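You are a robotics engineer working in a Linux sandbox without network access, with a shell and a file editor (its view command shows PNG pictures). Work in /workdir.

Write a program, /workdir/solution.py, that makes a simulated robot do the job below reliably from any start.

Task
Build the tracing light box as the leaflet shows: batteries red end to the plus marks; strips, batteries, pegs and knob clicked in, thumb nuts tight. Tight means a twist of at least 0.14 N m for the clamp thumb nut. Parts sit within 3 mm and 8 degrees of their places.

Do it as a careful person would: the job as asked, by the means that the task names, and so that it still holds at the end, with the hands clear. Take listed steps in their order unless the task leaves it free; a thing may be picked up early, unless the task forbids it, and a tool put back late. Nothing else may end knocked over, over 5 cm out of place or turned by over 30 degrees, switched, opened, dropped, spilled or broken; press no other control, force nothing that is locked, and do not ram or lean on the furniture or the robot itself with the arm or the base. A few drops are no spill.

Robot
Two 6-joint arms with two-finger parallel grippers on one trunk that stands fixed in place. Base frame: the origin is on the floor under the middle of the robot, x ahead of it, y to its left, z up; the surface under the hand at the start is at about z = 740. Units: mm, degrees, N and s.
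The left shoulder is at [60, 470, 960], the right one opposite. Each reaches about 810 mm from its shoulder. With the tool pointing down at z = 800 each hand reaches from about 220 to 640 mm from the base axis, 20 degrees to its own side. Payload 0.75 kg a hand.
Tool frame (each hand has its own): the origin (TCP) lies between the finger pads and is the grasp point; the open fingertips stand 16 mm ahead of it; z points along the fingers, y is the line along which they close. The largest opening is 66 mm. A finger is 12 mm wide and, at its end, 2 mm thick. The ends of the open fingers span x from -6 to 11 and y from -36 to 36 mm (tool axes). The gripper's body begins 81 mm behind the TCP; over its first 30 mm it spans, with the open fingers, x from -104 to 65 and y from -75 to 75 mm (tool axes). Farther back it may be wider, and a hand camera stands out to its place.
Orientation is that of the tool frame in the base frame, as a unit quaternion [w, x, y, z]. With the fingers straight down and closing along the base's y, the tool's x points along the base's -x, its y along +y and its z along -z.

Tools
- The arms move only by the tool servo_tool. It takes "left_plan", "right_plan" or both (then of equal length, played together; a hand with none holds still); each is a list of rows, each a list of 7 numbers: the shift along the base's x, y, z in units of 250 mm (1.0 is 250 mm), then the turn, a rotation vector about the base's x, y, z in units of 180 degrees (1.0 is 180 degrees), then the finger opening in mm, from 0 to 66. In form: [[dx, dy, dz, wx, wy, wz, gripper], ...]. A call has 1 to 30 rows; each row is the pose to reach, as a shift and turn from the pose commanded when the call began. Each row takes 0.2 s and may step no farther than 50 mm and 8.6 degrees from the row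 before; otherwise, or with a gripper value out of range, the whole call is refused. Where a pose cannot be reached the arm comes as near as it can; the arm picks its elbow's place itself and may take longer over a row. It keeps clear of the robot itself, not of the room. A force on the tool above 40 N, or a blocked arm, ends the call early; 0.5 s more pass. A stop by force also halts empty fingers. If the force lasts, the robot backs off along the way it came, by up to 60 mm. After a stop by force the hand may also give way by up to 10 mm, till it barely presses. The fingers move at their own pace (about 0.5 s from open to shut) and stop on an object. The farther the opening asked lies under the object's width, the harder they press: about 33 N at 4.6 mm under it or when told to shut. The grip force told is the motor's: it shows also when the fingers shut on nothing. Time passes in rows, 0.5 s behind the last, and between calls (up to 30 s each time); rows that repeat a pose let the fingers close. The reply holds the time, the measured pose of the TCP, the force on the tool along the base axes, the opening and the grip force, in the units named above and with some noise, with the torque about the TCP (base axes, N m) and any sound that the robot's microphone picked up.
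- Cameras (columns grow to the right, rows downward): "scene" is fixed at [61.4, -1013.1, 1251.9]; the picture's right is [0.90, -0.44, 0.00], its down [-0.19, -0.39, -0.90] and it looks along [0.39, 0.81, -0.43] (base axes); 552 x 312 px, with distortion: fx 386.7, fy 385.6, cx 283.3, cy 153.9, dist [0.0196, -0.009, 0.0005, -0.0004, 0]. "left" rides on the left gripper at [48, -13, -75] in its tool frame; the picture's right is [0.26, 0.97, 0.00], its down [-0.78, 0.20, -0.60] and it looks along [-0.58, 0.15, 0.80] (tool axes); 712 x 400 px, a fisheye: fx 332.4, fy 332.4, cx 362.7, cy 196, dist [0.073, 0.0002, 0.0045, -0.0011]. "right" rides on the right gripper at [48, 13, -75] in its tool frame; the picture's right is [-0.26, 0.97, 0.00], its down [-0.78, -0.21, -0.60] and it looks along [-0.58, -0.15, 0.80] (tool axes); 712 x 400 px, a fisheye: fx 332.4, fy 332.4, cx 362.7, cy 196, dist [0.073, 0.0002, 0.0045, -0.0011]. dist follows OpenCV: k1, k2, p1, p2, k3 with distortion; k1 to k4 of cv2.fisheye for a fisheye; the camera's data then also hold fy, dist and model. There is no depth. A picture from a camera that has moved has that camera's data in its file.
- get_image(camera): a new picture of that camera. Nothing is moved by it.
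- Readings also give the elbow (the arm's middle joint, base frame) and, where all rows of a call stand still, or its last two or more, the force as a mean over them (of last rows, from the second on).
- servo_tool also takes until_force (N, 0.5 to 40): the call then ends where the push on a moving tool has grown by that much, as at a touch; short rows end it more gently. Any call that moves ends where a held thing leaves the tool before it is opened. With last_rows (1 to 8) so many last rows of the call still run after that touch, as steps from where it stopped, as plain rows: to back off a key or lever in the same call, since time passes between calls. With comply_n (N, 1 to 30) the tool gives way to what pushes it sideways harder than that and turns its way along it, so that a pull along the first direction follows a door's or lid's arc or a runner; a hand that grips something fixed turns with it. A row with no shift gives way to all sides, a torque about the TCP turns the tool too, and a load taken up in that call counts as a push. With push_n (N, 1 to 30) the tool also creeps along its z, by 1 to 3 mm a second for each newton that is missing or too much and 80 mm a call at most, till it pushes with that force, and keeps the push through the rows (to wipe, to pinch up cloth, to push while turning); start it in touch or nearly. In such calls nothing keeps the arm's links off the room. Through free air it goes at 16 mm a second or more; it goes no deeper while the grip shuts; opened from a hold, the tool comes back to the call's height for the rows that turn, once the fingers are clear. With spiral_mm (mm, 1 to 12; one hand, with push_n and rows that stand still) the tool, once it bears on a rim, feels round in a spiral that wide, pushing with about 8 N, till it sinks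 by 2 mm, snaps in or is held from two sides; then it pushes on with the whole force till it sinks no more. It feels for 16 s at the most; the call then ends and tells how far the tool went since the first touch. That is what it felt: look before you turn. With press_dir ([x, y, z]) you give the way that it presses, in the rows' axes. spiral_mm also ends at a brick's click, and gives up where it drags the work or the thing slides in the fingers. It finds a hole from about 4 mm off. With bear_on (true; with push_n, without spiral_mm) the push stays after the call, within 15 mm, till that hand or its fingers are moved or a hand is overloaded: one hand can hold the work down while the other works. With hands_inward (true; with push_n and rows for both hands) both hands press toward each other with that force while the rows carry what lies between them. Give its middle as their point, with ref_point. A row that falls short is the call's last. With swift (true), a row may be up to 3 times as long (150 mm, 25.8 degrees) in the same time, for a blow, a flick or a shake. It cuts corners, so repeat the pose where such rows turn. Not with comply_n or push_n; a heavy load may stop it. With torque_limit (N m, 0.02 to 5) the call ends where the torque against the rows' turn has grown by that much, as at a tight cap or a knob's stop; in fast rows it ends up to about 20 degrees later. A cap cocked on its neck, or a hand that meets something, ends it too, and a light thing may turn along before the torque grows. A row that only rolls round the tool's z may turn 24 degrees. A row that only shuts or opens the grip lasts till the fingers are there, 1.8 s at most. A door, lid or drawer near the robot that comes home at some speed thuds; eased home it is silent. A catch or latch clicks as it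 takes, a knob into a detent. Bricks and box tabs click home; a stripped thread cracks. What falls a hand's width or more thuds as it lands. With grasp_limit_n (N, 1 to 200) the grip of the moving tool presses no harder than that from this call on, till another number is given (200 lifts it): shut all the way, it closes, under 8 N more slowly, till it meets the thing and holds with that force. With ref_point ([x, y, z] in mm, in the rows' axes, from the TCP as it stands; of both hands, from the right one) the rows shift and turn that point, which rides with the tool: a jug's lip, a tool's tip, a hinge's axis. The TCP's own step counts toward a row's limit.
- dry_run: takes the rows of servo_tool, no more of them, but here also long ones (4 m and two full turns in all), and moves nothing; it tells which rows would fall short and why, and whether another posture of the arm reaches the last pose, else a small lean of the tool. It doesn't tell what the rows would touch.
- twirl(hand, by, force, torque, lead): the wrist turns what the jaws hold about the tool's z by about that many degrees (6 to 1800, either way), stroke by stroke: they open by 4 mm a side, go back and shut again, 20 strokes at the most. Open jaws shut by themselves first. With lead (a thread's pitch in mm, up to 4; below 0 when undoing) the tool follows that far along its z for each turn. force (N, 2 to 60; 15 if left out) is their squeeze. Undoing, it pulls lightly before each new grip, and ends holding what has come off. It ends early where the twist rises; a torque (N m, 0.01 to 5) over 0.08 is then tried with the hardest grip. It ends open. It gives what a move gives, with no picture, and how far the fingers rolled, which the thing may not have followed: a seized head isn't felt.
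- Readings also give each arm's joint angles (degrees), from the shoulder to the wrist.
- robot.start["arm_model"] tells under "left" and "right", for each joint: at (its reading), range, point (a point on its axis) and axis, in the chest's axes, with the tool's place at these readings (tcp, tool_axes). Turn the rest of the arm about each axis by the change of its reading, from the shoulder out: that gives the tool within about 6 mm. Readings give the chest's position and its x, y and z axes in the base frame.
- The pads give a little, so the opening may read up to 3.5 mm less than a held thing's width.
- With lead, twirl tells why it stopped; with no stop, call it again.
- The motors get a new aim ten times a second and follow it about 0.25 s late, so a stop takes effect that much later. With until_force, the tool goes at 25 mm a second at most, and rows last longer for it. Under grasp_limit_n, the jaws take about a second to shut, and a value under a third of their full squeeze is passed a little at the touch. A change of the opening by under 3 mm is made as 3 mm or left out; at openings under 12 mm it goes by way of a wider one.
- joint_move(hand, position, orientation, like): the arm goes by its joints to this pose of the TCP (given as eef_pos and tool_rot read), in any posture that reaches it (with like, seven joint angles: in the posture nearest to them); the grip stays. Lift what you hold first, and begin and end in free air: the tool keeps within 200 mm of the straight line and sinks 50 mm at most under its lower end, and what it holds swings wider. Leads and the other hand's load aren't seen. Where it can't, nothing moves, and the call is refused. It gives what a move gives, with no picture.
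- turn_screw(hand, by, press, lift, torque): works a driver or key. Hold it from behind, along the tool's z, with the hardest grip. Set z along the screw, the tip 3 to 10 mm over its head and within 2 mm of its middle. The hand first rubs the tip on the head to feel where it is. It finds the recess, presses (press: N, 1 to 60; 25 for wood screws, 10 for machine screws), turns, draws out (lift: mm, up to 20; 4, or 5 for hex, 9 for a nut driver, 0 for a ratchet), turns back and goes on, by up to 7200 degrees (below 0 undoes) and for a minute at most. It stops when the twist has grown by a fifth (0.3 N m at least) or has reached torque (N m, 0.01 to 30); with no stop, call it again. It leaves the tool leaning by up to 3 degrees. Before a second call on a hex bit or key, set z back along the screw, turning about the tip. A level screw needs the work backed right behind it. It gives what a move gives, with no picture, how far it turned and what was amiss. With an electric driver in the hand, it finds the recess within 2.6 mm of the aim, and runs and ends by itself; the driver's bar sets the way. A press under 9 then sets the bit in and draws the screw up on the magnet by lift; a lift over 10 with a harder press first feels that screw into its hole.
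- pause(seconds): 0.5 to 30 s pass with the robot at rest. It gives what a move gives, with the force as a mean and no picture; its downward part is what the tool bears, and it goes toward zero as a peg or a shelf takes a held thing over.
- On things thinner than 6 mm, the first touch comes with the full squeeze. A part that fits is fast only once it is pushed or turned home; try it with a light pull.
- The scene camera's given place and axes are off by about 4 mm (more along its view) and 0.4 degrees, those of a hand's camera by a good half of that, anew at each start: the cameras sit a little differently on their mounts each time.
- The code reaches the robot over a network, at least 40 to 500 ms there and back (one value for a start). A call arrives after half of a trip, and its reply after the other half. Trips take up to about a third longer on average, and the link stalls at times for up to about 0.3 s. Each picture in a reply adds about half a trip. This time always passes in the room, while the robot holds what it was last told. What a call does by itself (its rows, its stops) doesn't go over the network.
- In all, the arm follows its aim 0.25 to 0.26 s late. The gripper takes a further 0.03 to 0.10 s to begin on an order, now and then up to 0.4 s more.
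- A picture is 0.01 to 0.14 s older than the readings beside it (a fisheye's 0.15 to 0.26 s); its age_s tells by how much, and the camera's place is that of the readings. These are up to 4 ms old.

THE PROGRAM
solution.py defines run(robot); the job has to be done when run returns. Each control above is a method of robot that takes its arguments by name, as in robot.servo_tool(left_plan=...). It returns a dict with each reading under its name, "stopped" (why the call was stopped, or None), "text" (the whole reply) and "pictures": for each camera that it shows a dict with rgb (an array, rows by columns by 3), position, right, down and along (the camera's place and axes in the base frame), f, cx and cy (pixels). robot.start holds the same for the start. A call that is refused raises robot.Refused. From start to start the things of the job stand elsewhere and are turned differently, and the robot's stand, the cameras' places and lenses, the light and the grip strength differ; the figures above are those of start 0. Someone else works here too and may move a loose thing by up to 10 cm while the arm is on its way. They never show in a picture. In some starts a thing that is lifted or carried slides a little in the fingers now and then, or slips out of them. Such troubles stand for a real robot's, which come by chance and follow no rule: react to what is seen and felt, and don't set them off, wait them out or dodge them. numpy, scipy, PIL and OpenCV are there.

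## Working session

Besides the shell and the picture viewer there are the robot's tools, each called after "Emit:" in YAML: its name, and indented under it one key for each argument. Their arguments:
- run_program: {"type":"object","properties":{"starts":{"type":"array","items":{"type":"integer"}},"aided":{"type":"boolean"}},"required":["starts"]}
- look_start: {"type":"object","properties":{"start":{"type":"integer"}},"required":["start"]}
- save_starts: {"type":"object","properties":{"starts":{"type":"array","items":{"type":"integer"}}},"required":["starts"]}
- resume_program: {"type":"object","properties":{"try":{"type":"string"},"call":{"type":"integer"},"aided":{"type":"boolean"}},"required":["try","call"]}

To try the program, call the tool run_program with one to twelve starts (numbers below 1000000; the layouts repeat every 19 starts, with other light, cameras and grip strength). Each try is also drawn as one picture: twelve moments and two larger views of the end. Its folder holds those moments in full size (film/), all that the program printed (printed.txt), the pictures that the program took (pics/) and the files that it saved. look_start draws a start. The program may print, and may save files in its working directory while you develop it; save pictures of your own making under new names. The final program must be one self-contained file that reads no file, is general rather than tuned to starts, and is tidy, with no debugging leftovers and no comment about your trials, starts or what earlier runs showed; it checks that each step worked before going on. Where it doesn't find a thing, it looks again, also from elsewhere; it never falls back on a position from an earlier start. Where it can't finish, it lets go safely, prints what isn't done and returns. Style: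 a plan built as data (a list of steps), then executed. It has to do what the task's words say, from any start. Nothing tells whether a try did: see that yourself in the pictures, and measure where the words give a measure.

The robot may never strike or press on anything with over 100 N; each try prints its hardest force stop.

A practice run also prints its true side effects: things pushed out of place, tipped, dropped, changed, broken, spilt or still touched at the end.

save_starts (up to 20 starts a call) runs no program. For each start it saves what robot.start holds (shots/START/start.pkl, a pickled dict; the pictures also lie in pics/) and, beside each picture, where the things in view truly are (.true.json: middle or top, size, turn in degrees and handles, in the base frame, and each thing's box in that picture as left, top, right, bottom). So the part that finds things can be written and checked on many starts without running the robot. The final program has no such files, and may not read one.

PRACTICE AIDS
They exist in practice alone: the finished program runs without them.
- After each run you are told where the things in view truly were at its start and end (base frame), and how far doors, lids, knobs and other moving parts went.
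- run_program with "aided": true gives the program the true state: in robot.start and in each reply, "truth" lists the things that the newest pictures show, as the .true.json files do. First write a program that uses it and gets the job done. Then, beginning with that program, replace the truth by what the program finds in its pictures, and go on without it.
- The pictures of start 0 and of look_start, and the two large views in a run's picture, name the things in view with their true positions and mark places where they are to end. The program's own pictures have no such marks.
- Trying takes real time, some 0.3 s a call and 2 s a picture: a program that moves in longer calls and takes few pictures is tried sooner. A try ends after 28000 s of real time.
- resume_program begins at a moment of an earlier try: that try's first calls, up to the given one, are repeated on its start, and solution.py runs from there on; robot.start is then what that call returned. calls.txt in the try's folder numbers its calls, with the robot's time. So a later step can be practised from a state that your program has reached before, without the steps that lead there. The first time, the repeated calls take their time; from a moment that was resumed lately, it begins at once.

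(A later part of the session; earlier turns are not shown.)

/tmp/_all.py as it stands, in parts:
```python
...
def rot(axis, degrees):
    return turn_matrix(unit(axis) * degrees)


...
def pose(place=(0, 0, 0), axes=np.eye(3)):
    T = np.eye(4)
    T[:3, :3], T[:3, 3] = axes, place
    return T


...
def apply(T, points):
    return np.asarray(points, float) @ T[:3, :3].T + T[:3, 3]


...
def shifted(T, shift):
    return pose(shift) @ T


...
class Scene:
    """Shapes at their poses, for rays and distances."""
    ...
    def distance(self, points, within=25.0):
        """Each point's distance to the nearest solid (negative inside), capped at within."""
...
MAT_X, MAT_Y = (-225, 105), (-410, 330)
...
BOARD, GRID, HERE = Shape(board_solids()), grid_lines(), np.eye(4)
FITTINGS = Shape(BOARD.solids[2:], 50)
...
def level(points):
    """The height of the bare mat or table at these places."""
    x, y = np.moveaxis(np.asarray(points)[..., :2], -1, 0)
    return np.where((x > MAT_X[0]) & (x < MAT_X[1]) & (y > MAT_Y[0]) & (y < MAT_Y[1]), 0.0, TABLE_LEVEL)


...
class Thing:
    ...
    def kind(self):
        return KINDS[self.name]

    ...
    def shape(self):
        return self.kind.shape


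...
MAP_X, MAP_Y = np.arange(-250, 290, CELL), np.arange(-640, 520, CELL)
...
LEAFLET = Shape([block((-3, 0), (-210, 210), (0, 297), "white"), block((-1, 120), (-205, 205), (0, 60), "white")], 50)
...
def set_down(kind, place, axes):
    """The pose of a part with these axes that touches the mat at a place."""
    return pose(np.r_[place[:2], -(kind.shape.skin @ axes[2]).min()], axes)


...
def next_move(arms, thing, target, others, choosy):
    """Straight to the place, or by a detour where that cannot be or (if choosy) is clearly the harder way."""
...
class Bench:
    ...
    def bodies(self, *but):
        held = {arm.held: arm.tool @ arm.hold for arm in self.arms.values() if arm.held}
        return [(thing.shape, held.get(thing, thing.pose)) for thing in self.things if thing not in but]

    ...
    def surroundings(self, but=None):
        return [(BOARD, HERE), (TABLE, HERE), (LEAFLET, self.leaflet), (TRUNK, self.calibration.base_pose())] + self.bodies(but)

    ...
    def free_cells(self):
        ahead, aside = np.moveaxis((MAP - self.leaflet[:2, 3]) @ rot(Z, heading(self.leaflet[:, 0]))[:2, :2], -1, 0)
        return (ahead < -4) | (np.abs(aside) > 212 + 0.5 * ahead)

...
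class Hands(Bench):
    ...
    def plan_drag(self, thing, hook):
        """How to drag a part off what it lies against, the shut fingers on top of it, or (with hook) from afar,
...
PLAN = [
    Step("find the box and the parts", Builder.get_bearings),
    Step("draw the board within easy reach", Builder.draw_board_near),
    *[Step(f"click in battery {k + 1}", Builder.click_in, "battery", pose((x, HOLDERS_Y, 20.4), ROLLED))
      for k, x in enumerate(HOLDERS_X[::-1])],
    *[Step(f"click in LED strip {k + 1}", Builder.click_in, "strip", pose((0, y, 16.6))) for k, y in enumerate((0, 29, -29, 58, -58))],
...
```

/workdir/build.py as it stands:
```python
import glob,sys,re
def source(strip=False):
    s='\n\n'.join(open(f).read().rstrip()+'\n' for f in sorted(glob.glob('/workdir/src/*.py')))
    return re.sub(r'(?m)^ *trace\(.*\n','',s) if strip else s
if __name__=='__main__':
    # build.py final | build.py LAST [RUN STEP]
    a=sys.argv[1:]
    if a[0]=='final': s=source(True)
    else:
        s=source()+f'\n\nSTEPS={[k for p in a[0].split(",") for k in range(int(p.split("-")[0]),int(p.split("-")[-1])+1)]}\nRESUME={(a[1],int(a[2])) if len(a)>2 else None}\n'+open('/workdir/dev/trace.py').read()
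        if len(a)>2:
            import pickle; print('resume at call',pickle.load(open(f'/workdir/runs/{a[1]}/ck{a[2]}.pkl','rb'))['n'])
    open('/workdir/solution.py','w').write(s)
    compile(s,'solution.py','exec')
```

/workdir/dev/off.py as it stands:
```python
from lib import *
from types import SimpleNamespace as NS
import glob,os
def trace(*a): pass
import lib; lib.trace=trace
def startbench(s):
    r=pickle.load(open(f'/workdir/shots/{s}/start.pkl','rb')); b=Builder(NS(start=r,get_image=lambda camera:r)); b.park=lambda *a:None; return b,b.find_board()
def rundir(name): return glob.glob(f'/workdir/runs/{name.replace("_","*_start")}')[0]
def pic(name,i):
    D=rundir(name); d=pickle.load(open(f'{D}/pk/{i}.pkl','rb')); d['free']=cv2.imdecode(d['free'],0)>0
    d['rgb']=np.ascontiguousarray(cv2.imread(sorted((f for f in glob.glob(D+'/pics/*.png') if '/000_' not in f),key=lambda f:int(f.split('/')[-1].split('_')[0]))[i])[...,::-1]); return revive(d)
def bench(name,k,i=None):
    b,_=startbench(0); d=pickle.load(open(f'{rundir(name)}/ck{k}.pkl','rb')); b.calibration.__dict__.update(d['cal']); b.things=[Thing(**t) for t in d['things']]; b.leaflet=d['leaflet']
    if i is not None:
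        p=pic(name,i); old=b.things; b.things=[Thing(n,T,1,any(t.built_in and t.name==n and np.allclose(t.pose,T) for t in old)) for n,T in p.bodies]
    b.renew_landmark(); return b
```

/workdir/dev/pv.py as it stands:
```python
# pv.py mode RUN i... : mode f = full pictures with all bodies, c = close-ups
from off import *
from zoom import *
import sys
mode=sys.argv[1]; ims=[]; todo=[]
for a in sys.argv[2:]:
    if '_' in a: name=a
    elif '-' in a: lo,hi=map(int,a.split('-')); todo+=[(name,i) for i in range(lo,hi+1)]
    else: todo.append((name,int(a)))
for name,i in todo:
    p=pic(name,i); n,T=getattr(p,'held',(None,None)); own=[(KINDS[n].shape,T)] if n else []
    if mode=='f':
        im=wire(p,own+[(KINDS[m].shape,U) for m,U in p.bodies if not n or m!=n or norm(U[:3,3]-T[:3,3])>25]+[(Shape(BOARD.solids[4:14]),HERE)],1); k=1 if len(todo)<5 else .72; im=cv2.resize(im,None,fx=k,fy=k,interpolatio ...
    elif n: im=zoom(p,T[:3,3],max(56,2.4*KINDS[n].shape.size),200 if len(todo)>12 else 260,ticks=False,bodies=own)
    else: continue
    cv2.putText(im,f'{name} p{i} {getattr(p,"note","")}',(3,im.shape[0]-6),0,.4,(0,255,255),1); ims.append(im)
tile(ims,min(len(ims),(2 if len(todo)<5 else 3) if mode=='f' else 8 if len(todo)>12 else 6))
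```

View /workdir/runs/038_start93/film.png

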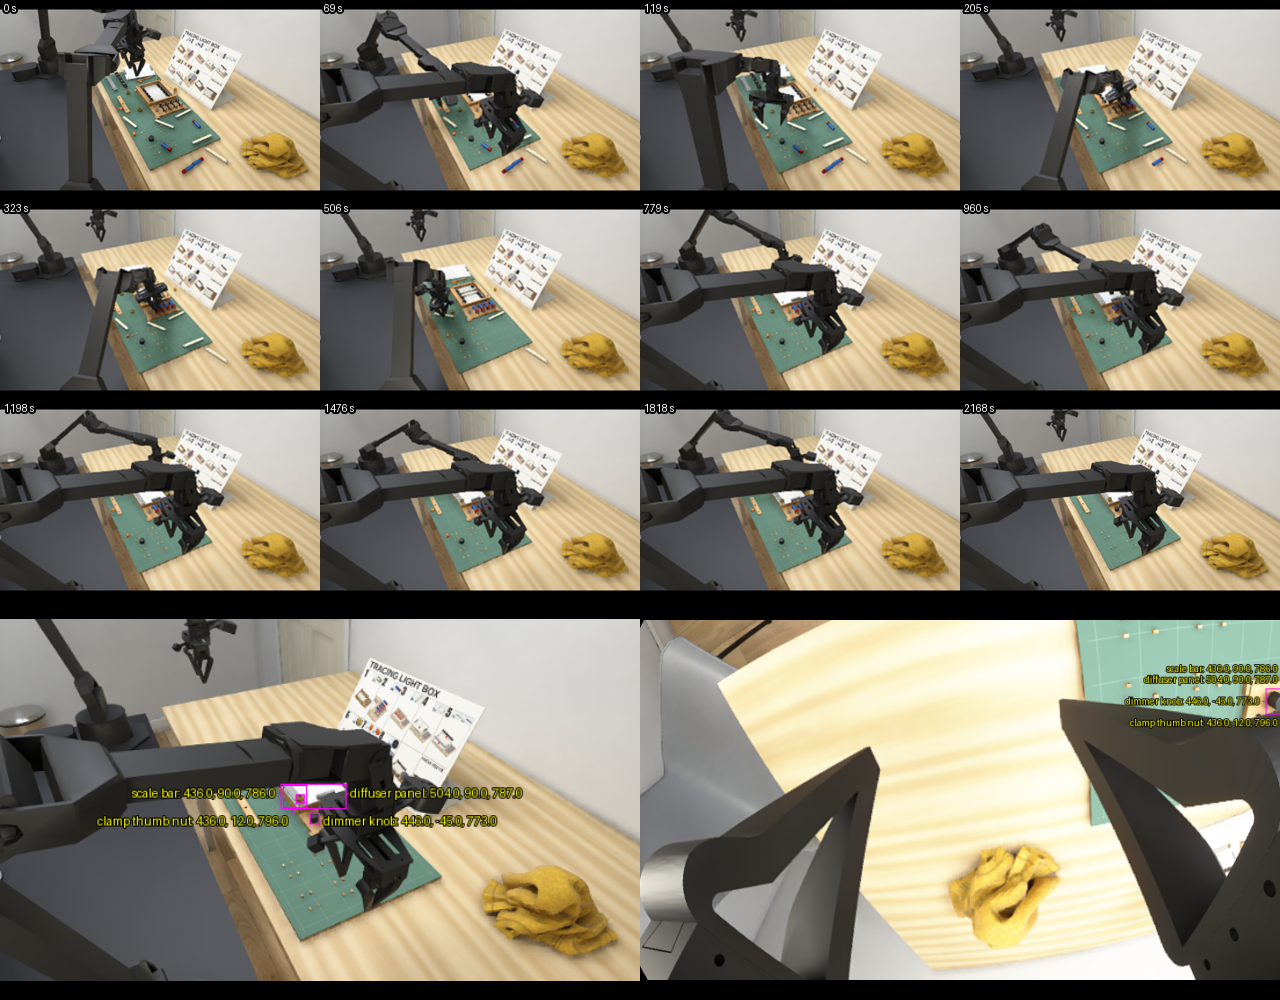

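```bash
cd /workdir; cp -r src bak/src_038; cat src/m_seat.py src/n_nuts.py
```

```text
# ----------------------------------------------------------------------------------------------
# Building parts in
# ----------------------------------------------------------------------------------------------

@dataclass
class Seat:
    """Heights of a part above its place."""
    entry: float      # where it first meets its guides
    guided: float     # where they surely hold it
    rest: float       # where it stays until it is pressed home
    clicks: bool = False


SEATS = {"battery": Seat(14.6, 6.5, 3.4, True), "strip": Seat(8.3, 4.0, 1.2, True), "panel": Seat(17.9, 9.0, 0),
         "scale bar": Seat(13.9, 7.0, 0), "peg bar": Seat(13.9, 7.0, 0), "nut": Seat(6.0, 8.0, 4.0),
         "round peg": Seat(6.7, 4.5, 2.5, True), "flat peg": Seat(6.7, 4.5, 2.5, True), "knob": Seat(10.0, 6.0, 1.2, True)}
DEPTH_ERRORS = (3.3, -3.3, 6.0, -6.0)    # tried along the line of sight where a part seems well placed, yet does not sink


def astray(kind, T, place):
    """How far a part is beside its place, how far its highest point is above where it belongs, and its turn."""
    step = gap(place, nearest_twin(kind, T, place))
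    if kind.round:
        step[3:] -= place[:3, 2] * (step[3:] @ place[:3, 2])
    offsets = np.cross(np.radians(step[3:]), kind.shape.skin @ place[:3, :3].T)
    turn = norm(step[3:]) if kind.shape.size < 20 else np.degrees(np.linalg.norm(offsets, axis=1).max() / kind.shape.size)
    return norm(step[:2]), step[2] + offsets[:, 2].max(), turn


def in_guides(thing, T, place, slack=0.5):
    beside, above, turn = astray(thing.kind, T, place)
    return (beside < (1.6 if thing.name == "nut" else 2.5) and above < SEATS[thing.name].guided + slack
            and turn < (10 if thing.shape.size < 20 else 6.5))


class Fitter(Hands):

    def feel_in(self, arm, place):
        """Lowers the held part into its guides; where it meets them, it is rocked under a light push."""
        thing, seat, tool = arm.held, SEATS[arm.held.name], place @ inv(arm.hold)
        if hand_room(Scene(self.surroundings(thing)), shifted(tool, seat.rest * Z), arm.opening, 4) < -3:
            raise Trouble(f"the {thing.name} has slid too far in the fingers")
        if norm(arm.miss(tool)[:2]) > 5:
            arm.glide(shifted(tool, (seat.entry + 12) * Z), 6)
        arm.glide(shifted(tool, (seat.entry + 2.5) * Z), 6)
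        before, height = np.inf, seat.entry + 2
        while before - height > 2.8 and height > seat.rest + 1.2:
            arm.glide(shifted(tool, max(height - 5, seat.rest - 2.5) * Z), 3)
            before, height = height, -arm.miss(tool)[2]
            trace("feel", arm, tool, 0)
        correction, forces = np.zeros(3), list(np.array([1, 1.3, 1.6]) * np.clip(50 / thing.shape.size, 1.5, 3.0))
        while forces and not (arm.clicked or height < seat.rest + 1.2 and thing.name != "nut"):
            arm.rock(shifted(tool, height * Z + correction), 3.0, 24, forces[0], place[:3, 3])
            correction, before, height = correction + 0.7 * arm.miss(tool) * (1, 1, 0), height, -arm.miss(tool)[2]
            trace("feel", arm, tool, forces[0])
            if before - height < 1.5:
                forces = forces[1:] if height > min(seat.guided - 1.2, seat.entry - 0.3) else []

    def push(self, arm, tool, point, forces, radius, lowest):
        """Presses down harder and harder until a click is heard, or the hand is that far above the tool pose."""
        for force in forces:
            height = -arm.miss(tool)[2]
            if arm.clicked or height < lowest or not arm.rock(shifted(tool, height * Z), radius, 12, force, point):
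                break
            trace("push", arm, tool, force)
        self.calibration.board_moved(0.5, 0.1)

    def insert(self, move):
        """Brings the held part into its guides, and pushes it home as far as the grip allows."""
        arm, aim = move.arm, move.end
        thing, seat = arm.held, SEATS[arm.held.name]
        self.reach_for(arm, shifted(aim, (seat.entry + 7 + thing.shape.size / 12) * Z) @ inv(arm.hold))
        sight_line = (aim - arm.tool @ self.calibration.mount(arm.side))[:3, 3]
        other_aims = (shifted(move.end, by * unit(sight_line) * (1, 1, 0)) for by in itertools.cycle(DEPTH_ERRORS))
        for _ in range(5):
            if arm.opening < move.width - 5:
                raise Trouble(f"the {thing.name} has turned over in the fingers")
            self.refit_held(arm)
            arm.clicked = False
            self.feel_in(arm, aim)
            self.calibration.board_moved(0.3, 0.05)
            felt = self.refit_held(arm)
            if seat.clicks and in_guides(thing, felt, aim, 3.2):
                self.push(arm, aim @ inv(arm.hold), aim[:3, 3], (8, 13, 19), 1.2, -0.8)
                if not (arm.clicked or in_guides(thing, felt, aim)):
                    felt = self.refit_held(arm)
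            thing.clicked = seat.clicks and arm.clicked
            if thing.clicked or in_guides(thing, felt, aim) or in_guides(thing, felt, move.end):
                return
            trace("astray", astray(thing.kind, felt, aim))
            if in_guides(thing, felt, aim, np.inf):
                aim = next(other_aims)
            self.lift(arm, max(seat.entry + 7 - gap(aim, felt)[2], 5), 5)
        raise Trouble(f"the {thing.name} does not go into its place")

    def sits(self, thing, place, pictures):
        """Whether the pictures show a part in its guides."""
        views = [(picture, [(BOARD, HERE)] + self.bodies(thing)) for picture in pictures]
        rest, lean = 0 if thing.clicked else SEATS[thing.name].rest, min(60 / thing.shape.size, 3)
        home = fit_body(views, thing.shape, shifted(place, rest * Z), lying_spread(1.2, 2, lean, lean), (14, 6, 3), None, 40)
        other = fit_body(views, thing.shape, thing.pose, lying_spread(1.2, 2, 4, 4), (14, 6, 3), None, 40)
        fit = other if other.match > home.match + 0.05 else home
        thing.pose, thing.worth = fit.pose, worth_of(thing.kind, fit, views)
        trace("inspect", thing, pictures[-1], astray(thing.kind, fit.pose, place), fit.match)
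        return thing.worth > 0.6 and in_guides(thing, fit.pose, place)

    def inspect(self, thing, place, arm):
        """Makes sure that a part that has been let go sits in its guides; in doubt it looks from other sides too."""
        pictures = []
        for side_view in [None] + SIDE_VIEWS[:2]:
            joints = self.viewpoint(arm, place[:3, 3], 130 + thing.shape.size / 2, *side_view) if side_view else None
            if joints is not None:
                self.travel(arm, joints, OPEN)
            pictures.append(self.look(arm))
            thing.clicked |= SEATS[thing.name].clicks and arm.clicked
            if self.sits(thing, place, pictures) or thing.clicked:
                return
        raise Trouble(f"the {thing.name} does not sit in its place")

    def press_home(self, thing, place):
        """Presses on a part with the shut fingers until it clicks."""
        point = np.r_[place[:2, 3], apply(place, thing.shape.skin)[:, 2].max() + SEATS[thing.name].rest]
        arm, tool = best_tool(self.arms.values(), finger_tools(point), 0, self.surroundings(thing), 14 * Z)
        self.make_way(arm)
        self.reach_for(arm, shifted(tool, 14 * Z), 0)
        self.look(arm)
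        arm.clicked = False
        for _ in range(4):
            arm.glide(shifted(tool, 5 * Z), 5)
            arm.glide(shifted(tool, -1.5 * Z), 3)
            if norm(arm.miss(tool)[:2]) < 1.4:
                break
        self.push(arm, tool, point, (9, 15, 21, 27, 33), 1.5, -SEATS[thing.name].rest - 2.5)
        self.let_go(arm, 0)
        self.inspect(thing, place, arm)

    def set_in(self, thing, place):
        """Brings a part to its place."""
        if not (thing.clicked or in_guides(thing, thing.pose, place) and thing.balks % 2 == 0):
            move = self.fetch(thing, place)
            self.insert(move)
            self.let_go(move.arm, move.jaws[1])
            self.inspect(thing, place, move.arm)

    def click_in(self, thing, place):
        self.set_in(thing, place)
        for _ in range(3):
            if not thing.clicked:
                self.press_home(thing, place)
        if not thing.clicked:
            thing.balks += 1
            raise Trouble(f"the {thing.name} does not click in")
# ----------------------------------------------------------------------------------------------
# Turning the thumb nuts, and sliding the board
# ----------------------------------------------------------------------------------------------

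PITCH, NUT_JAWS, TIGHT = 1.0, 33.0, 0.2
HANDY_DISTANCE = 465.0


def nut_tool(centre, tilt, azimuth):
    """The tool pose that has the fingertips on the knurled rim of an upright nut."""
    axes = rot(Z, azimuth) @ rot(Y, -tilt) @ DOWN
    return pose(centre + (4.8 * np.sin(np.radians(abs(tilt))) - 2.0) * Z - axes @ TIP, axes)


def widest_stroke(arms, centre, others):
    """The arm, the tool's tilt and the first and last azimuth of the longest clockwise turn about a nut."""
    scene, best = Scene(others), (0, None)
    for arm, tilt in itertools.product(arms, np.arange(0, 51, 5)):
        azimuths = np.arange(-240, 241, 6)
        tools = np.array([nut_tool(centre, tilt, azimuth) for azimuth in azimuths])
        joints, leeway = arm.leeway(tools)
        fine = (leeway > 9) & (np.abs(np.diff(joints, axis=0, prepend=joints[:1])).max(1) < 20)
        if fine.sum() * 6 - tilt > best[0]:
            fine[fine] = [hand_room(scene, tool, NUT_JAWS, 3) > LEAST_ROOM for tool in tools[fine]]
            runs, count = ndimage.label(fine)
            for run in (azimuths[runs == k + 1] for k in range(count)):
                cut = max(np.ptp(run) - 240, 0) / 2
                best = max(best, (np.ptp(run) - 2 * cut - tilt, (arm, tilt, run[-1] - cut, run[0] + cut)), key=lambda entry: entry[0])
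    if best[1] is None:
        raise Trouble("there is no room to turn the nut")
    return best[1]


class Builder(Fitter):

    def start_thread(self, arm, centre):
        """Gives the held nut its first turn, bearing down on it lightly."""
        tool, scene, path = shifted(arm.tool, -2.5 * Z), Scene(self.surroundings(arm.held)), []
        for turn in np.arange(0, -181, -7):
            joints = arm.solve(swung(tool, centre, turn), 2)
            above = arm.solve(shifted(swung(tool, centre, turn), 18 * Z), 2)
            if joints is None or above is None or hand_room(scene, swung(arm.tool, centre, turn), NUT_JAWS, 3) < -1:
                break
            path.append(joints)
        trace("first turn", 7 * len(path))
        if path:
            arm.follow(path)

    def stroke(self, arm, centre, tilt, first, last):
        """Grips the nut, turns it, opens and goes back; tells whether that went through."""
        count = int((first - last) / 16) + 2
        shares = np.r_[0, (eased(count) + np.arange(1, count + 1) / count) / 2]
        path = arm.leeway(np.array([nut_tool(centre, tilt, first + (last - first) * u) for u in shares]))[0]
        there, back = arm.leading(path[1:], path[0])[0], arm.leading(path[-2::-1], path[-1])[0]
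        jaws = [0] * (count + 2) + [NUT_JAWS] * (count + 2)
        return arm.send([arm.command] + there + [there[-1]] * 2 + back + [back[-1]], jaws, swift=True, torque_limit=TIGHT)

    def nut_height(self, arm, thing, place):
        """How far above its place the arm's camera sees a nut."""
        self.calibration.board_moved(0.7, 0.15)
        picture = self.look(arm)
        views = [(picture, [(BOARD, HERE)] + self.bodies(thing))]
        fit = fit_body(views, thing.shape, shifted(place, (thing.pose - place)[2, 3] * Z), lying_spread(0.3, 2, 0.5, 0.1), (14, 6, 3))
        thing.pose, thing.worth = fit.pose, worth_of(thing.kind, fit, views)
        trace("nut", thing, picture, fit.match)
        if thing.worth < 0.5:
            raise Trouble("the nut has come off its stud")
        return fit.pose[2, 3] - place[2, 3]

    def straddle(self, arm, thing, place, tilt, azimuth):
        """Lowers the open fingers about a nut."""
        tool = nut_tool(place[:3, 3], tilt, azimuth)
        self.reach_for(arm, shifted(tool, (gap(place, thing.pose)[2] + 18) * Z), NUT_JAWS)
        arm.glide(shifted(tool, max(self.nut_height(arm, thing, place), 0.3) * Z), 6)

    def tighten(self, thing, place):
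        """Turns a nut down its stud until it sits on the bar and resists, stopping the hand or rolling out of its fingers."""
        centre = place[:3, 3]
        arm, tilt, first, last = widest_stroke(self.arms.values(), centre + 0.5 * Z, self.surroundings(thing))
        trace("strokes", arm.side, tilt, first, last)
        self.make_way(arm)
        self.straddle(arm, thing, place, tilt, first)
        height = entered = gap(place, thing.pose)[2]
        turn, resisted, seated = (first - last) / 360, 0.0, 0.0
        for count in itertools.count(1):
            smooth = self.stroke(arm, centre + max(height, 0.3) * Z, tilt, first, last)
            resistance = ("torque grew" in arm.halt) + 0.5 * ("left the tool" in arm.halt)
            height = max(height - PITCH * turn, 0)
            thing.pose = shifted(place, height * Z)
            if not smooth:
                arm.set_jaws(NUT_JAWS if arm.opening > 15 else 0)
                arm.glide(shifted(arm.tool, 16 * Z), 6)
                self.straddle(arm, thing, place, tilt, first)
            if not smooth or count % 3 == 0 or 0 < height < 1:
                height = self.nut_height(arm, thing, place)
            trace("stroke", arm, resistance)
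            if height < 1.0:
                resisted, seated = resisted + resistance, seated + turn
            if resisted >= 1.5 or seated > 4:
                return self.let_go(arm, NUT_JAWS)
            if count * turn > 13 or count * turn > 3 and height > max(entered - 1, 4):
                thing.balks += height > 4
                raise Trouble("the nut does not go down its stud")

    def screw_on(self, thing, place):
        beside, above, _ = astray(thing.kind, thing.pose, place)
        thing.clicked &= beside < 5
        if not thing.clicked and (not in_guides(thing, thing.pose, place) or thing.balks % 2 and above > 4):
            move = self.fetch(thing, place)
            self.insert(move)
            self.start_thread(move.arm, place[:3, 3])
            self.let_go(move.arm, move.jaws[1])
            self.inspect(thing, place, move.arm)
        self.tighten(thing, place)

    def slide_board(self, distance):
        """Slides the board by its rack until the box stands this far ahead of the robot."""
        before = self.calibration.base_pose()
        shift = before[:3, 0] * (distance - inv(before)[0, 3]) * (1, 1, 0)
        ys, turns = np.arange(-66, 67, 6), [rot(Z, yaw) @ rot(Y, tilt) @ DOWN for yaw in (90, -90) for tilt in np.arange(-40, 41, 5)]
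        tools = np.array([pose((RACK_X, y, 1.6 + 4.8 * abs(axes[2, 0])) - axes @ TIP, axes) for y in ys for axes in turns])
        arm, tool = best_tool(self.arms.values(), tools, 32, self.surroundings(), shift, np.repeat(np.abs(ys + 40) / 25, len(turns)))
        self.make_way(arm)
        self.reach_for(arm, shifted(tool, 22 * Z), 32)
        if not self.look(arm).registered:
            raise Trouble("the rack cannot be made out")
        arm.glide(tool, 6)
        arm.set_jaws(0)
        self.doubt_board()
        start, end, force = arm.tool, shifted(tool, shift), 14.0
        for _ in range(24):
            left = arm.miss(end) * (1, 1, 0)
            if left @ unit(shift) < 8 or not 15 < arm.opening < 23:
                break
            way = unit(left + 20 * unit(shift))
            aim = shifted(end, 10 * way - left)
            joints = arm.leeway(aim)[0]
            arm.send([arm.leading([joints], arm.joints)[0][0] + arm.bend(joints, force * way + 6 * Z, apply(aim, TIP))] * 4)
            force = np.clip(force + 0.5 * (6 - (left - arm.miss(end)) @ way), 4, 30)
            trace("slide", arm, end, force)
        arm.relax()
        self.calibration.state[36:38] -= (apply(arm.tool, TIP) - apply(start, TIP))[:2]
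        self.calibration.board_moved(7, 2)
        self.let_go(arm, 32)
        for point in ((-110, -90, 0), (-60, 40, 0)):
            joints = self.viewpoint(arm, np.array(point, float), 230)
            if joints is not None:
                self.travel(arm, joints)
                self.look(arm)
        self.settle_board()
        trace("board", inv(self.calibration.base_pose())[:3, 3], heading(inv(self.calibration.base_pose())[:, 0]))
        if abs(inv(self.calibration.base_pose())[0, 3] - distance) > 18:
            raise Trouble("the board has not slid far enough")

    def complete_stock(self, pictures):
        for round_trip in (SURVEY, SECOND_SURVEY):
            self.things = [thing for thing in self.things if thing.worth > SURE]
            if self.missing():
                pictures = pictures + self.survey(round_trip)
                self.take_stock(pictures)
        trace("stock", self)

    def get_bearings(self):
        for arm in self.arms.values():
            arm.anchor()
        pictures = self.find_board() + self.survey(SURVEY)
        self.home = inv(self.calibration.base_pose())[0, 3]
        leaflet = find_leaflet(pictures)
        self.leaflet = self.leaflet if leaflet is None else leaflet
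        self.take_stock(pictures)
        trace("stock", self)

    def draw_board_near(self):
        for thing in list(self.things):
            if thing.pose[0, 3] < MAT_X[0] - 3 and MAT_Y[0] - 30 < thing.pose[1, 3] < MAT_Y[1] + 30 and thing.worth > 0.9:
                self.move_aside(thing)
        self.slide_board(HANDY_DISTANCE)
        self.complete_stock([])

    def push_board_back(self):
        self.slide_board(self.home)

    def clear_hands(self):
        for arm in self.arms.values():
            self.park(arm)
```

```bash
cd /workdir; ./lg 037_66 17 17 | cut -c1-150; echo; ./lg 037_63 14 14 | cut -c1-150
```

```text
1811#699 ===== 17 screw on thumb nut 4
1811#699 move nut [-213.5 -223. 6.6] t0 w0.95 left c1.4 tilt15/15 w20.6 j34/34 tip[0. 1. -2.4]
1814#701 refit nut [-213. -223.2 5.7] t1 w1.41 p161 m0.71
1819#703 miss [1.7 -0. 0.2]
1831#708 held 0.50 [-0.5 0.3 1.4 0. 2.3 0. ] p162 m0.69 o 19.5
1836#710 feel 0 [0.9 1.5 3.3] F0 18.6
1842#711 feel 3 [0.9 1.5 3.2] F2 18.6
1842#712 held 0.46 [-1.5 0.1 0.2 0.1 1.8 0. ] p163 m0.70 o 18.6
1842#712 first turn 154
1856#719 inspect [0.2 2.5 1.9] w1.50 f0.62 p164 m0.63
1856#719 strokes left 0 84.0 -156.0
1870#722 nut [-69.6 78.2 51.9] w1.35 f0.41 p165 m0.62
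1909#730 nut [-69.4 78.1 50.2] w1.42 f0.51 p166 m0.63
1948#737 nut [-69.3 78. 48.5] w1.42 f0.54 p167 m0.63
1961#740 nut [-69.4 78.1 47. ] w1.41 f0.51 p168 m0.67
1977#743 > stopped in row 8 (left hand): the torque grew by the amount asked; the commanded pose is now the measured one
1986#748 nut [-69.5 78.1 47.2] w1.42 f0.53 p169 m0.62
1989#750 nut [-69.5 78. 47.1] w1.39 f0.53 p170 m0.61
1989#750 held back
1993#751 > stopped in row 8 (left hand): the held thing left the tool; the commanded pose is now the measured one
2002#756 nut [-70. 78. 47.3] w-0.25 f0.05 p171 m0.31
2002#756 TROUBLE the nut has come off its stud
2017#763 refit nut [-69.3 78.8 46.1] t1 w1.32 p172 m0.63
2017#763 strokes left 0 81.0 -159.0
2024#765 nut [-69.5 78.2 47.3] w1.42 f0.52 p173 m0.60
2028#767 > stopped in row 4 (left hand): the torque grew by the amount asked; the commanded pose is now the measured one
2035#772 nut [-69.5 78.2 47.3] w1.40 f0.53 p174 m0.61
2038#774 nut [-69.6 78.5 47.6] w1.41 f0.55 p175 m0.63
2038#774 held back
2040#775 > stopped in row 4 (left hand): the torque grew by the amount asked; the commanded pose is now the measured one
2047#780 nut [-69.5 78.2 47.5] w1.38 f0.49 p176 m0.61
2050#782 nut [-69.5 78.5 47.7] w1.40 f0.55 p177 m0.63
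2050#782 held back

982#416 ===== 14 screw on thumb nut 1
982#416 move nut [90.3 135.1 5.7] t1 w1.50 left c3.6 tilt30/30 w20.6 j34/34 tip[0. -1.3 -0.7]
987#418 refit nut [91.1 135.1 6.2] t1 w1.57 p92 m0.65
992#420 miss [0.7 -0.2 -0.1]
1000#424 held 0.53 [-0.4 0.1 0.7 -0. -1.1 0. ] p93 m0.68 o 18.7
1005#426 feel 0 [-0.9 -0.7 5.8] F2 18.4
1012#427 feel 3 [-0.9 1.1 4.5] F1 18.4
1012#428 held 0.63 [-1.4 -0.2 -1.6 0. 1.7 -0. ] p94 m0.60 o 18.4
1012#428 astray [1.8 7. 2.1]
1015#429 pull 10.706922594355774
1017#431 held 0.53 [0. -0.1 -0.1 -0. 0.1 0. ] p95 m0.63 o 18.4
1021#433 feel 0 [-0.2 -0.4 6.3] F3 18.5
1028#434 feel 3 [-1.2 0.8 6.3] F0 18.5
1034#435 feel 4 [-0.1 -0.1 6.1] F3 18.5
1040#436 feel 5 [-1.1 0.4 6.1] F4 18.5
1040#437 held 0.67 [0.7 -0. -1. 0. 2. -0.1] p96 m0.58 o 18.5
1040#437 astray [2. 7.2 2.4]
1043#438 pull 9.820073385541377
1045#440 held 0.54 [0.3 -0. -0.5 -0. 0.2 0.1] p97 m0.61 o 18.5
1050#442 feel 0 [0.4 -1.2 7.6] F1 18.5
1056#443 feel 3 [-0.9 0.2 6.9] F1 18.5
1062#444 feel 4 [-0.7 0.2 6.8] F2 18.5
1068#445 feel 5 [-0.7 0.3 6.8] F2 18.5
1068#446 held 0.63 [0.7 0. -0.6 -0. 1.5 0. ] p98 m0.63 o 18.5
1068#446 astray [2.3 6.9 2. ]
1071#447 pull 10.969605815369164
1074#449 held 0.45 [0.3 0. -0.5 -0. -0.1 0. ] p99 m0.65 o 18.5
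1079#451 feel 0 [0. -0.4 7.5] F6 18.5
1085#452 feel 3 [-0.3 0.1 7.4] F6 18.5
1091#453 feel 4 [-1.2 0.7 7.7] F2 18.5
1097#454 feel 5 [-1. -0. 7.6] F4 18.5
1097#455 held 0.53 [-0.1 -0.1 0.1 -0. 1.6 0. ] p100 m0.60 o 18.5
1097#455 astray [2.5 7.5 2.2]
1100#456 pull 11.90199894405589
1102#458 held 0.52 [0. 0.1 -0.2 -0.1 -0. 0.1] p101 m0.61 o 18.5
1109#461 feel 0 [1. -1. 7.9] F2 18.5
1116#462 feel 3 [-2.2 0.9 7. ] F2 18.5
1122#463 feel 4 [-1.9 0.5 6.7] F4 18.5
1128#464 feel 5 [-1.4 -0.5 5.9] F8 18.5
1128#465 held 0.55 [0.2 -0.1 -0.8 0. 1.2 -0. ] p102 m0.61 o 18.5
1128#465 astray [2.5 7.3 2. ]
1131#466 pull 11.508952278299716
1133#467 TROUBLE the nut does not go into its place
1135#468 pull 10.475457195906301
1139#471 held 0.57 [0.2 0. -0.3 0. -0.1 -0. ] p103 m0.68 o 18.5
1167#481 refit nut [-199.2 -175.1 6.3] t1 w1.37 AMB p104 m0.65
1173#483 refit nut [-200.1 -175.3 6. ] t1 w1.14 p105 m0.62
1173#483 move nut [-200.1 -175.3 6. ] t1 w1.14 left c4.0 tilt29/30 w20.6 j34/34 tip[0. -1.3 -0.7]
1187#486 refit nut [-200.2 -175.8 5.9] t2 w1.51 p106 m0.65
1192#488 miss [0.7 -0.7 -0.9]
1202#492 held 0.48 [-0.9 0.2 0.8 -0.1 -1.1 0.2] p107 m0.66 o 18.5
1207#494 feel 0 [-0.4 -0. 5. ] F1 18.5
1213#495 feel 3 [-0.6 0.1 4.9] F1 18.5
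1213#496 held 0.68 [0.5 -0.2 -1.6 0. 2.5 -0. ] p108 m0.66 o 18.5
1213#496 first turn 49
1226#503 inspect [0.6 5.3 1.4] w1.49 f0.58 p109 m0.63
1226#503 strokes left 35 0.0 -84.0
1233#505 nut [69.6 -77.6 52.9] w1.41 f0.56 p110 m0.77
1252#510 nut [69.6 -77.9 52.4] w1.33 f0.50 p111 m0.77
1270#514 nut [69.6 -78.3 51.8] w1.35 f0.49 p112 m0.76
1288#518 nut [69.4 -78.3 51.1] w1.34 f0.52 p113 m0.75
1306#522 nut [69.7 -78.5 50.3] w1.31 f0.48 p114 m0.76
1323#526 nut [69.7 -78.6 49.6] w1.33 f0.50 p115 m0.75
1341#530 nut [70. -78.9 48.9] w1.27 f0.44 p116 m0.77
1353#533 nut [69.9 -78.8 48.4] w1.29 f0.44 p117 m0.72
1360#535 nut [70. -79. 48.2] w1.29 f0.46 p118 m0.77
1366#537 nut [69.9 -78.8 47.9] w1.25 f0.45 p119 m0.74
1370#538 > stopped in row 5 (left hand): the torque grew by the amount asked; the commanded pose is now the measured one
1379#543 nut [70. -78.8 47.4] w1.39 f0.53 p120 m0.75
1382#545 nut [70. -78.8 47.8] w1.27 f0.43 p121 m0.70
1382#545 held back
1385#546 > stopped in row 3 (left hand): the torque grew by the amount asked; the commanded pose is now the measured one
1392#551 nut [69.9 -78.8 47.5] w1.39 f0.53 p122 m0.75
1395#553 nut [70. -78.8 47.8] w1.32 f0.47 p123 m0.73
1395#553 held back
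```

```bash
cd /workdir; ./py dev/pv.py f 037_66 170 171; cp v/a.png v/b.png; ./py dev/pv.py c 037_63 93 94 96 98 100 102 107 108
```

```text
(no output)
```

View /workdir/v/b.png

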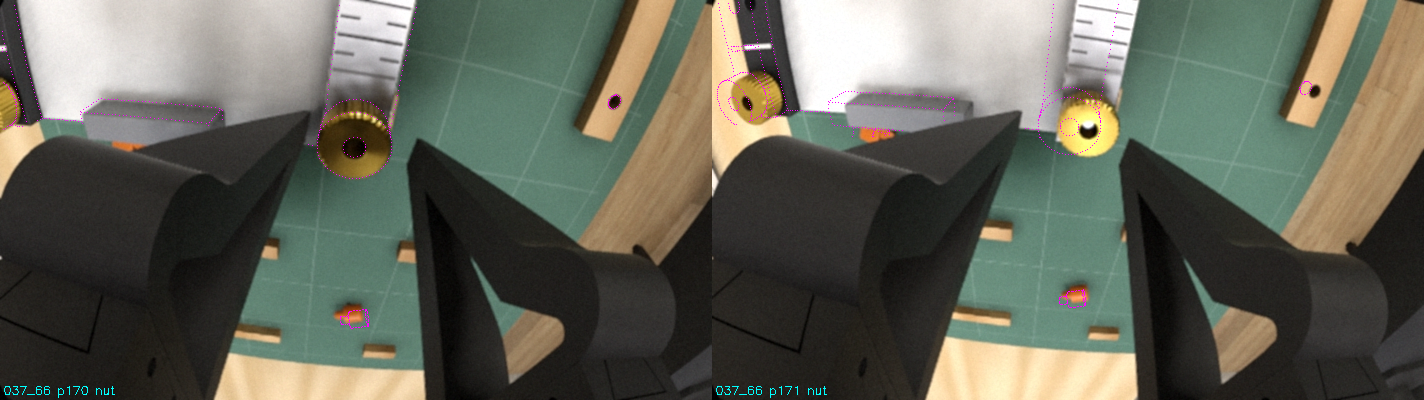

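View /workdir/v/a.png

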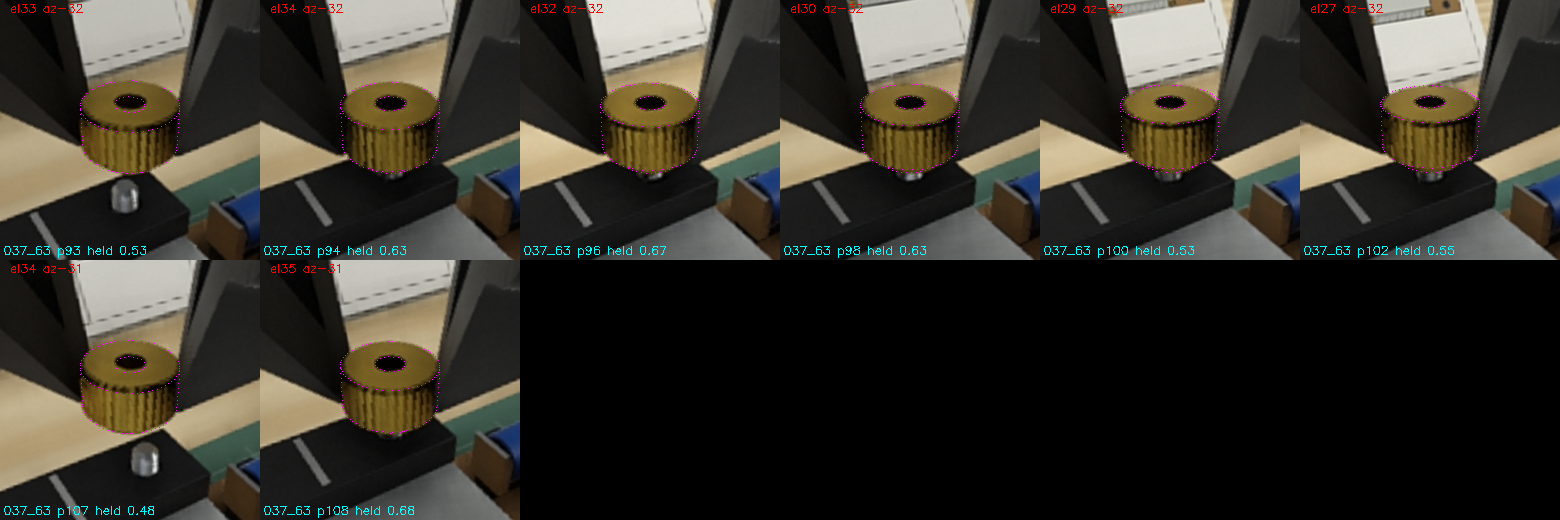

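```bash
cd /workdir; python build.py 0-23; cat > /tmp/t28.py <<'EOF'
from off import *
import sys
np.set_printoptions(precision=0,suppress=True,linewidth=200)
rng=np.random.default_rng(int(sys.argv[1])); run=sys.argv[2]; N=int(sys.argv[3])
def sim(b,t,target):
    laid=drags=0; log=''
    for _ in range(10):
        m=next_move(b.arms.values(),t,target,b.surroundings(t),laid<2)
        stuck=m is None
        if (stuck or m.twist>20) and drags<(2 if m else 4) and (d:=b.plan_drag(t,stuck)):
            t.pose=shifted(t.pose,d[2]); drags+=1; log+='D'
        elif m is None: return False,log+'X'
        elif m.lying is None: return True,log+'G'
        else: t.pose=m.lying; t.laid.append(m.lying); laid+=1; log+='L'
    return False,log
for step in (2,5,6,10,14,17,18,19,20,21):
    b=bench(run,step); st=PLAN[step]
    t=[t for t in b.things if t.name==st.part and not t.built_in][0]; t0=time.time(); bad=0; logs=[]
    others=Scene([(FITTINGS,HERE),(LEAFLET,b.leaflet)]+b.bodies(t))
    for n in range(N):
        while True:
            xy=rng.uniform((-222,-470),(150,330)); axes=t.kind.rests[rng.integers(len(t.kind.rests))][0]
            T=set_down(t.kind,np.r_[xy,level(np.r_[xy,0])],rot(Z,rng.uniform(0,360))@axes); o=apply(T,t.shape.skin)
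            room=others.distance(o,30).min()
            edge=min(abs(o[:,0]-MAT_X[0]).min(),abs(o[:,0]-MAT_X[1]).min(),abs(o[:,1]-MAT_Y[0]).min())
            if np.ptp(level(o))==0 and o[:,0].min()>-225 and room>0.3 and (min(room,edge)<8 or rng.random()<0.15) and b.free_cells()[np.abs(MAP_X-xy[0]).argmin(),np.abs(MAP_Y-xy[1]).argmin()]: break
        t.pose=T; t.laid=[]
        ok,log=sim(b,t,st.place); logs.append(log)
        if not ok: print('   FAIL',step,t.name,T[:3,3],'z',T[:3,2]*10,'x',T[:3,0]*10,'room %.1f'%room,log,t.pose[:3,3],flush=True); bad+=1
    print(step,st.part,bad,'/',N,' '.join(logs),'%.0fs'%(time.time()-t0),flush=True)
EOF
(OMP_NUM_THREADS=1 timeout 560 ./py /tmp/t28.py 1 037_93 20 > /tmp/s1.txt 2>&1 &); OMP_NUM_THREADS=1 timeout 560 ./py /tmp/t28.py 2 037_66 20 > /tmp/s2.txt 2>&1; sleep 5; cat /tmp/s1.txt /tmp/s2.txt
```

```text
2 battery 0 / 20 G G LG LG LG LG G LG G G G LG G G G G G G LG G 9s
5 battery 0 / 20 G G G G LG G G G G G G G G G G G G G G LG 6s
6 strip 0 / 20 LG LG LLG LLG LLG LLG LLG LLG LLG LG LLG LG LLG LLG LLG LG LG DLLG LG G 31s
10 strip 0 / 20 LG LG LLG LG LG LG G LG LG LG LLG LLG G LLG LLG LLG LG G LG G 21s
14 nut 0 / 20 LG LLG LG G LG LLG LLG LG LLG LLG LLG LLG LLG G G G LLG LLG G LLG 29s
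17 nut 0 / 20 LLG LG LG LLG LLG LG G LLG LG LG LG LG LLG LG LG LG LG LG LG LG 26s
18 round peg 0 / 20 LG LG LG LG LG LG LG LG G G LG LG LG LG LG LG LG LG LG LG 35s
19 flat peg 0 / 20 LG LG LG LG LG G LG G G LG LG LG LG LG LG DG G LG LG LG 22s
20 flat peg 0 / 20 G G LG LG LG LG G G LG LG G LG LG LG LG LG LG LG LG G 21s
Traceback (most recent call last):
  File "/tmp/t28.py", line 17, in <module>
    b=bench(run,step); st=PLAN[step]
  File "/workdir/dev/off.py", line 13, in bench
    b,_=startbench(0); d=pickle.load(open(f'{rundir(name)}/ck{k}.pkl','rb')); b.calibration.__dict__.update(d['cal']); b.things=[Thing(**t) for t in d['things']]; b.leaflet=d['leaflet']
                                     ~~~~^^^^^^^^^^^^^^^^^^^^^^^^^^^^^^^^^^
FileNotFoundError: [Errno 2] No such file or directory: '/workdir/runs/037_start93/ck21.pkl'
2 battery 0 / 20 G G G G G G G G G G G G LG LG G LG G G G G 6s
5 battery 0 / 20 LG G G G G G G G G G G G LG G G G G G G G 5s
6 strip 0 / 20 LG LG LG LLG LG LG LG LG DLLG LG LLG LLG LG LG G LLG LG LG G LG 25s
10 strip 0 / 20 LLG LG LG G LG LG LLG LLG LG LLG DLG LG LG LG LG G LG LLG LG LLG 25s
14 nut 0 / 20 LG LG LLG G LG LLG LG LLG LG LLG LLG G LG LG LLG LLG G LG LLG G 34s
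17 nut 0 / 20 G G LLG LG LLG LG G LG LLG LG LLG LG LLG LG LG LLG G LLG LG LG 26s
18 round peg 0 / 20 LG LG LG LG LG G LG LG LG LG LG G LG LG G LG LG LG LG LG 33s
19 flat peg 0 / 20 G G LG LG LG LG LG LG LG LG LG LG LG LG LG LG LG LG LG G 28s
20 flat peg 0 / 20 G LG LG LG LG LG LG LG G LG LG LG G LG LG G LG LG LG LG 24s
21 knob 0 / 20 LLG LLG LG G LLG LG LG LLG LG LG LG LG LG G G G G LLG LLG LLG 28s
```

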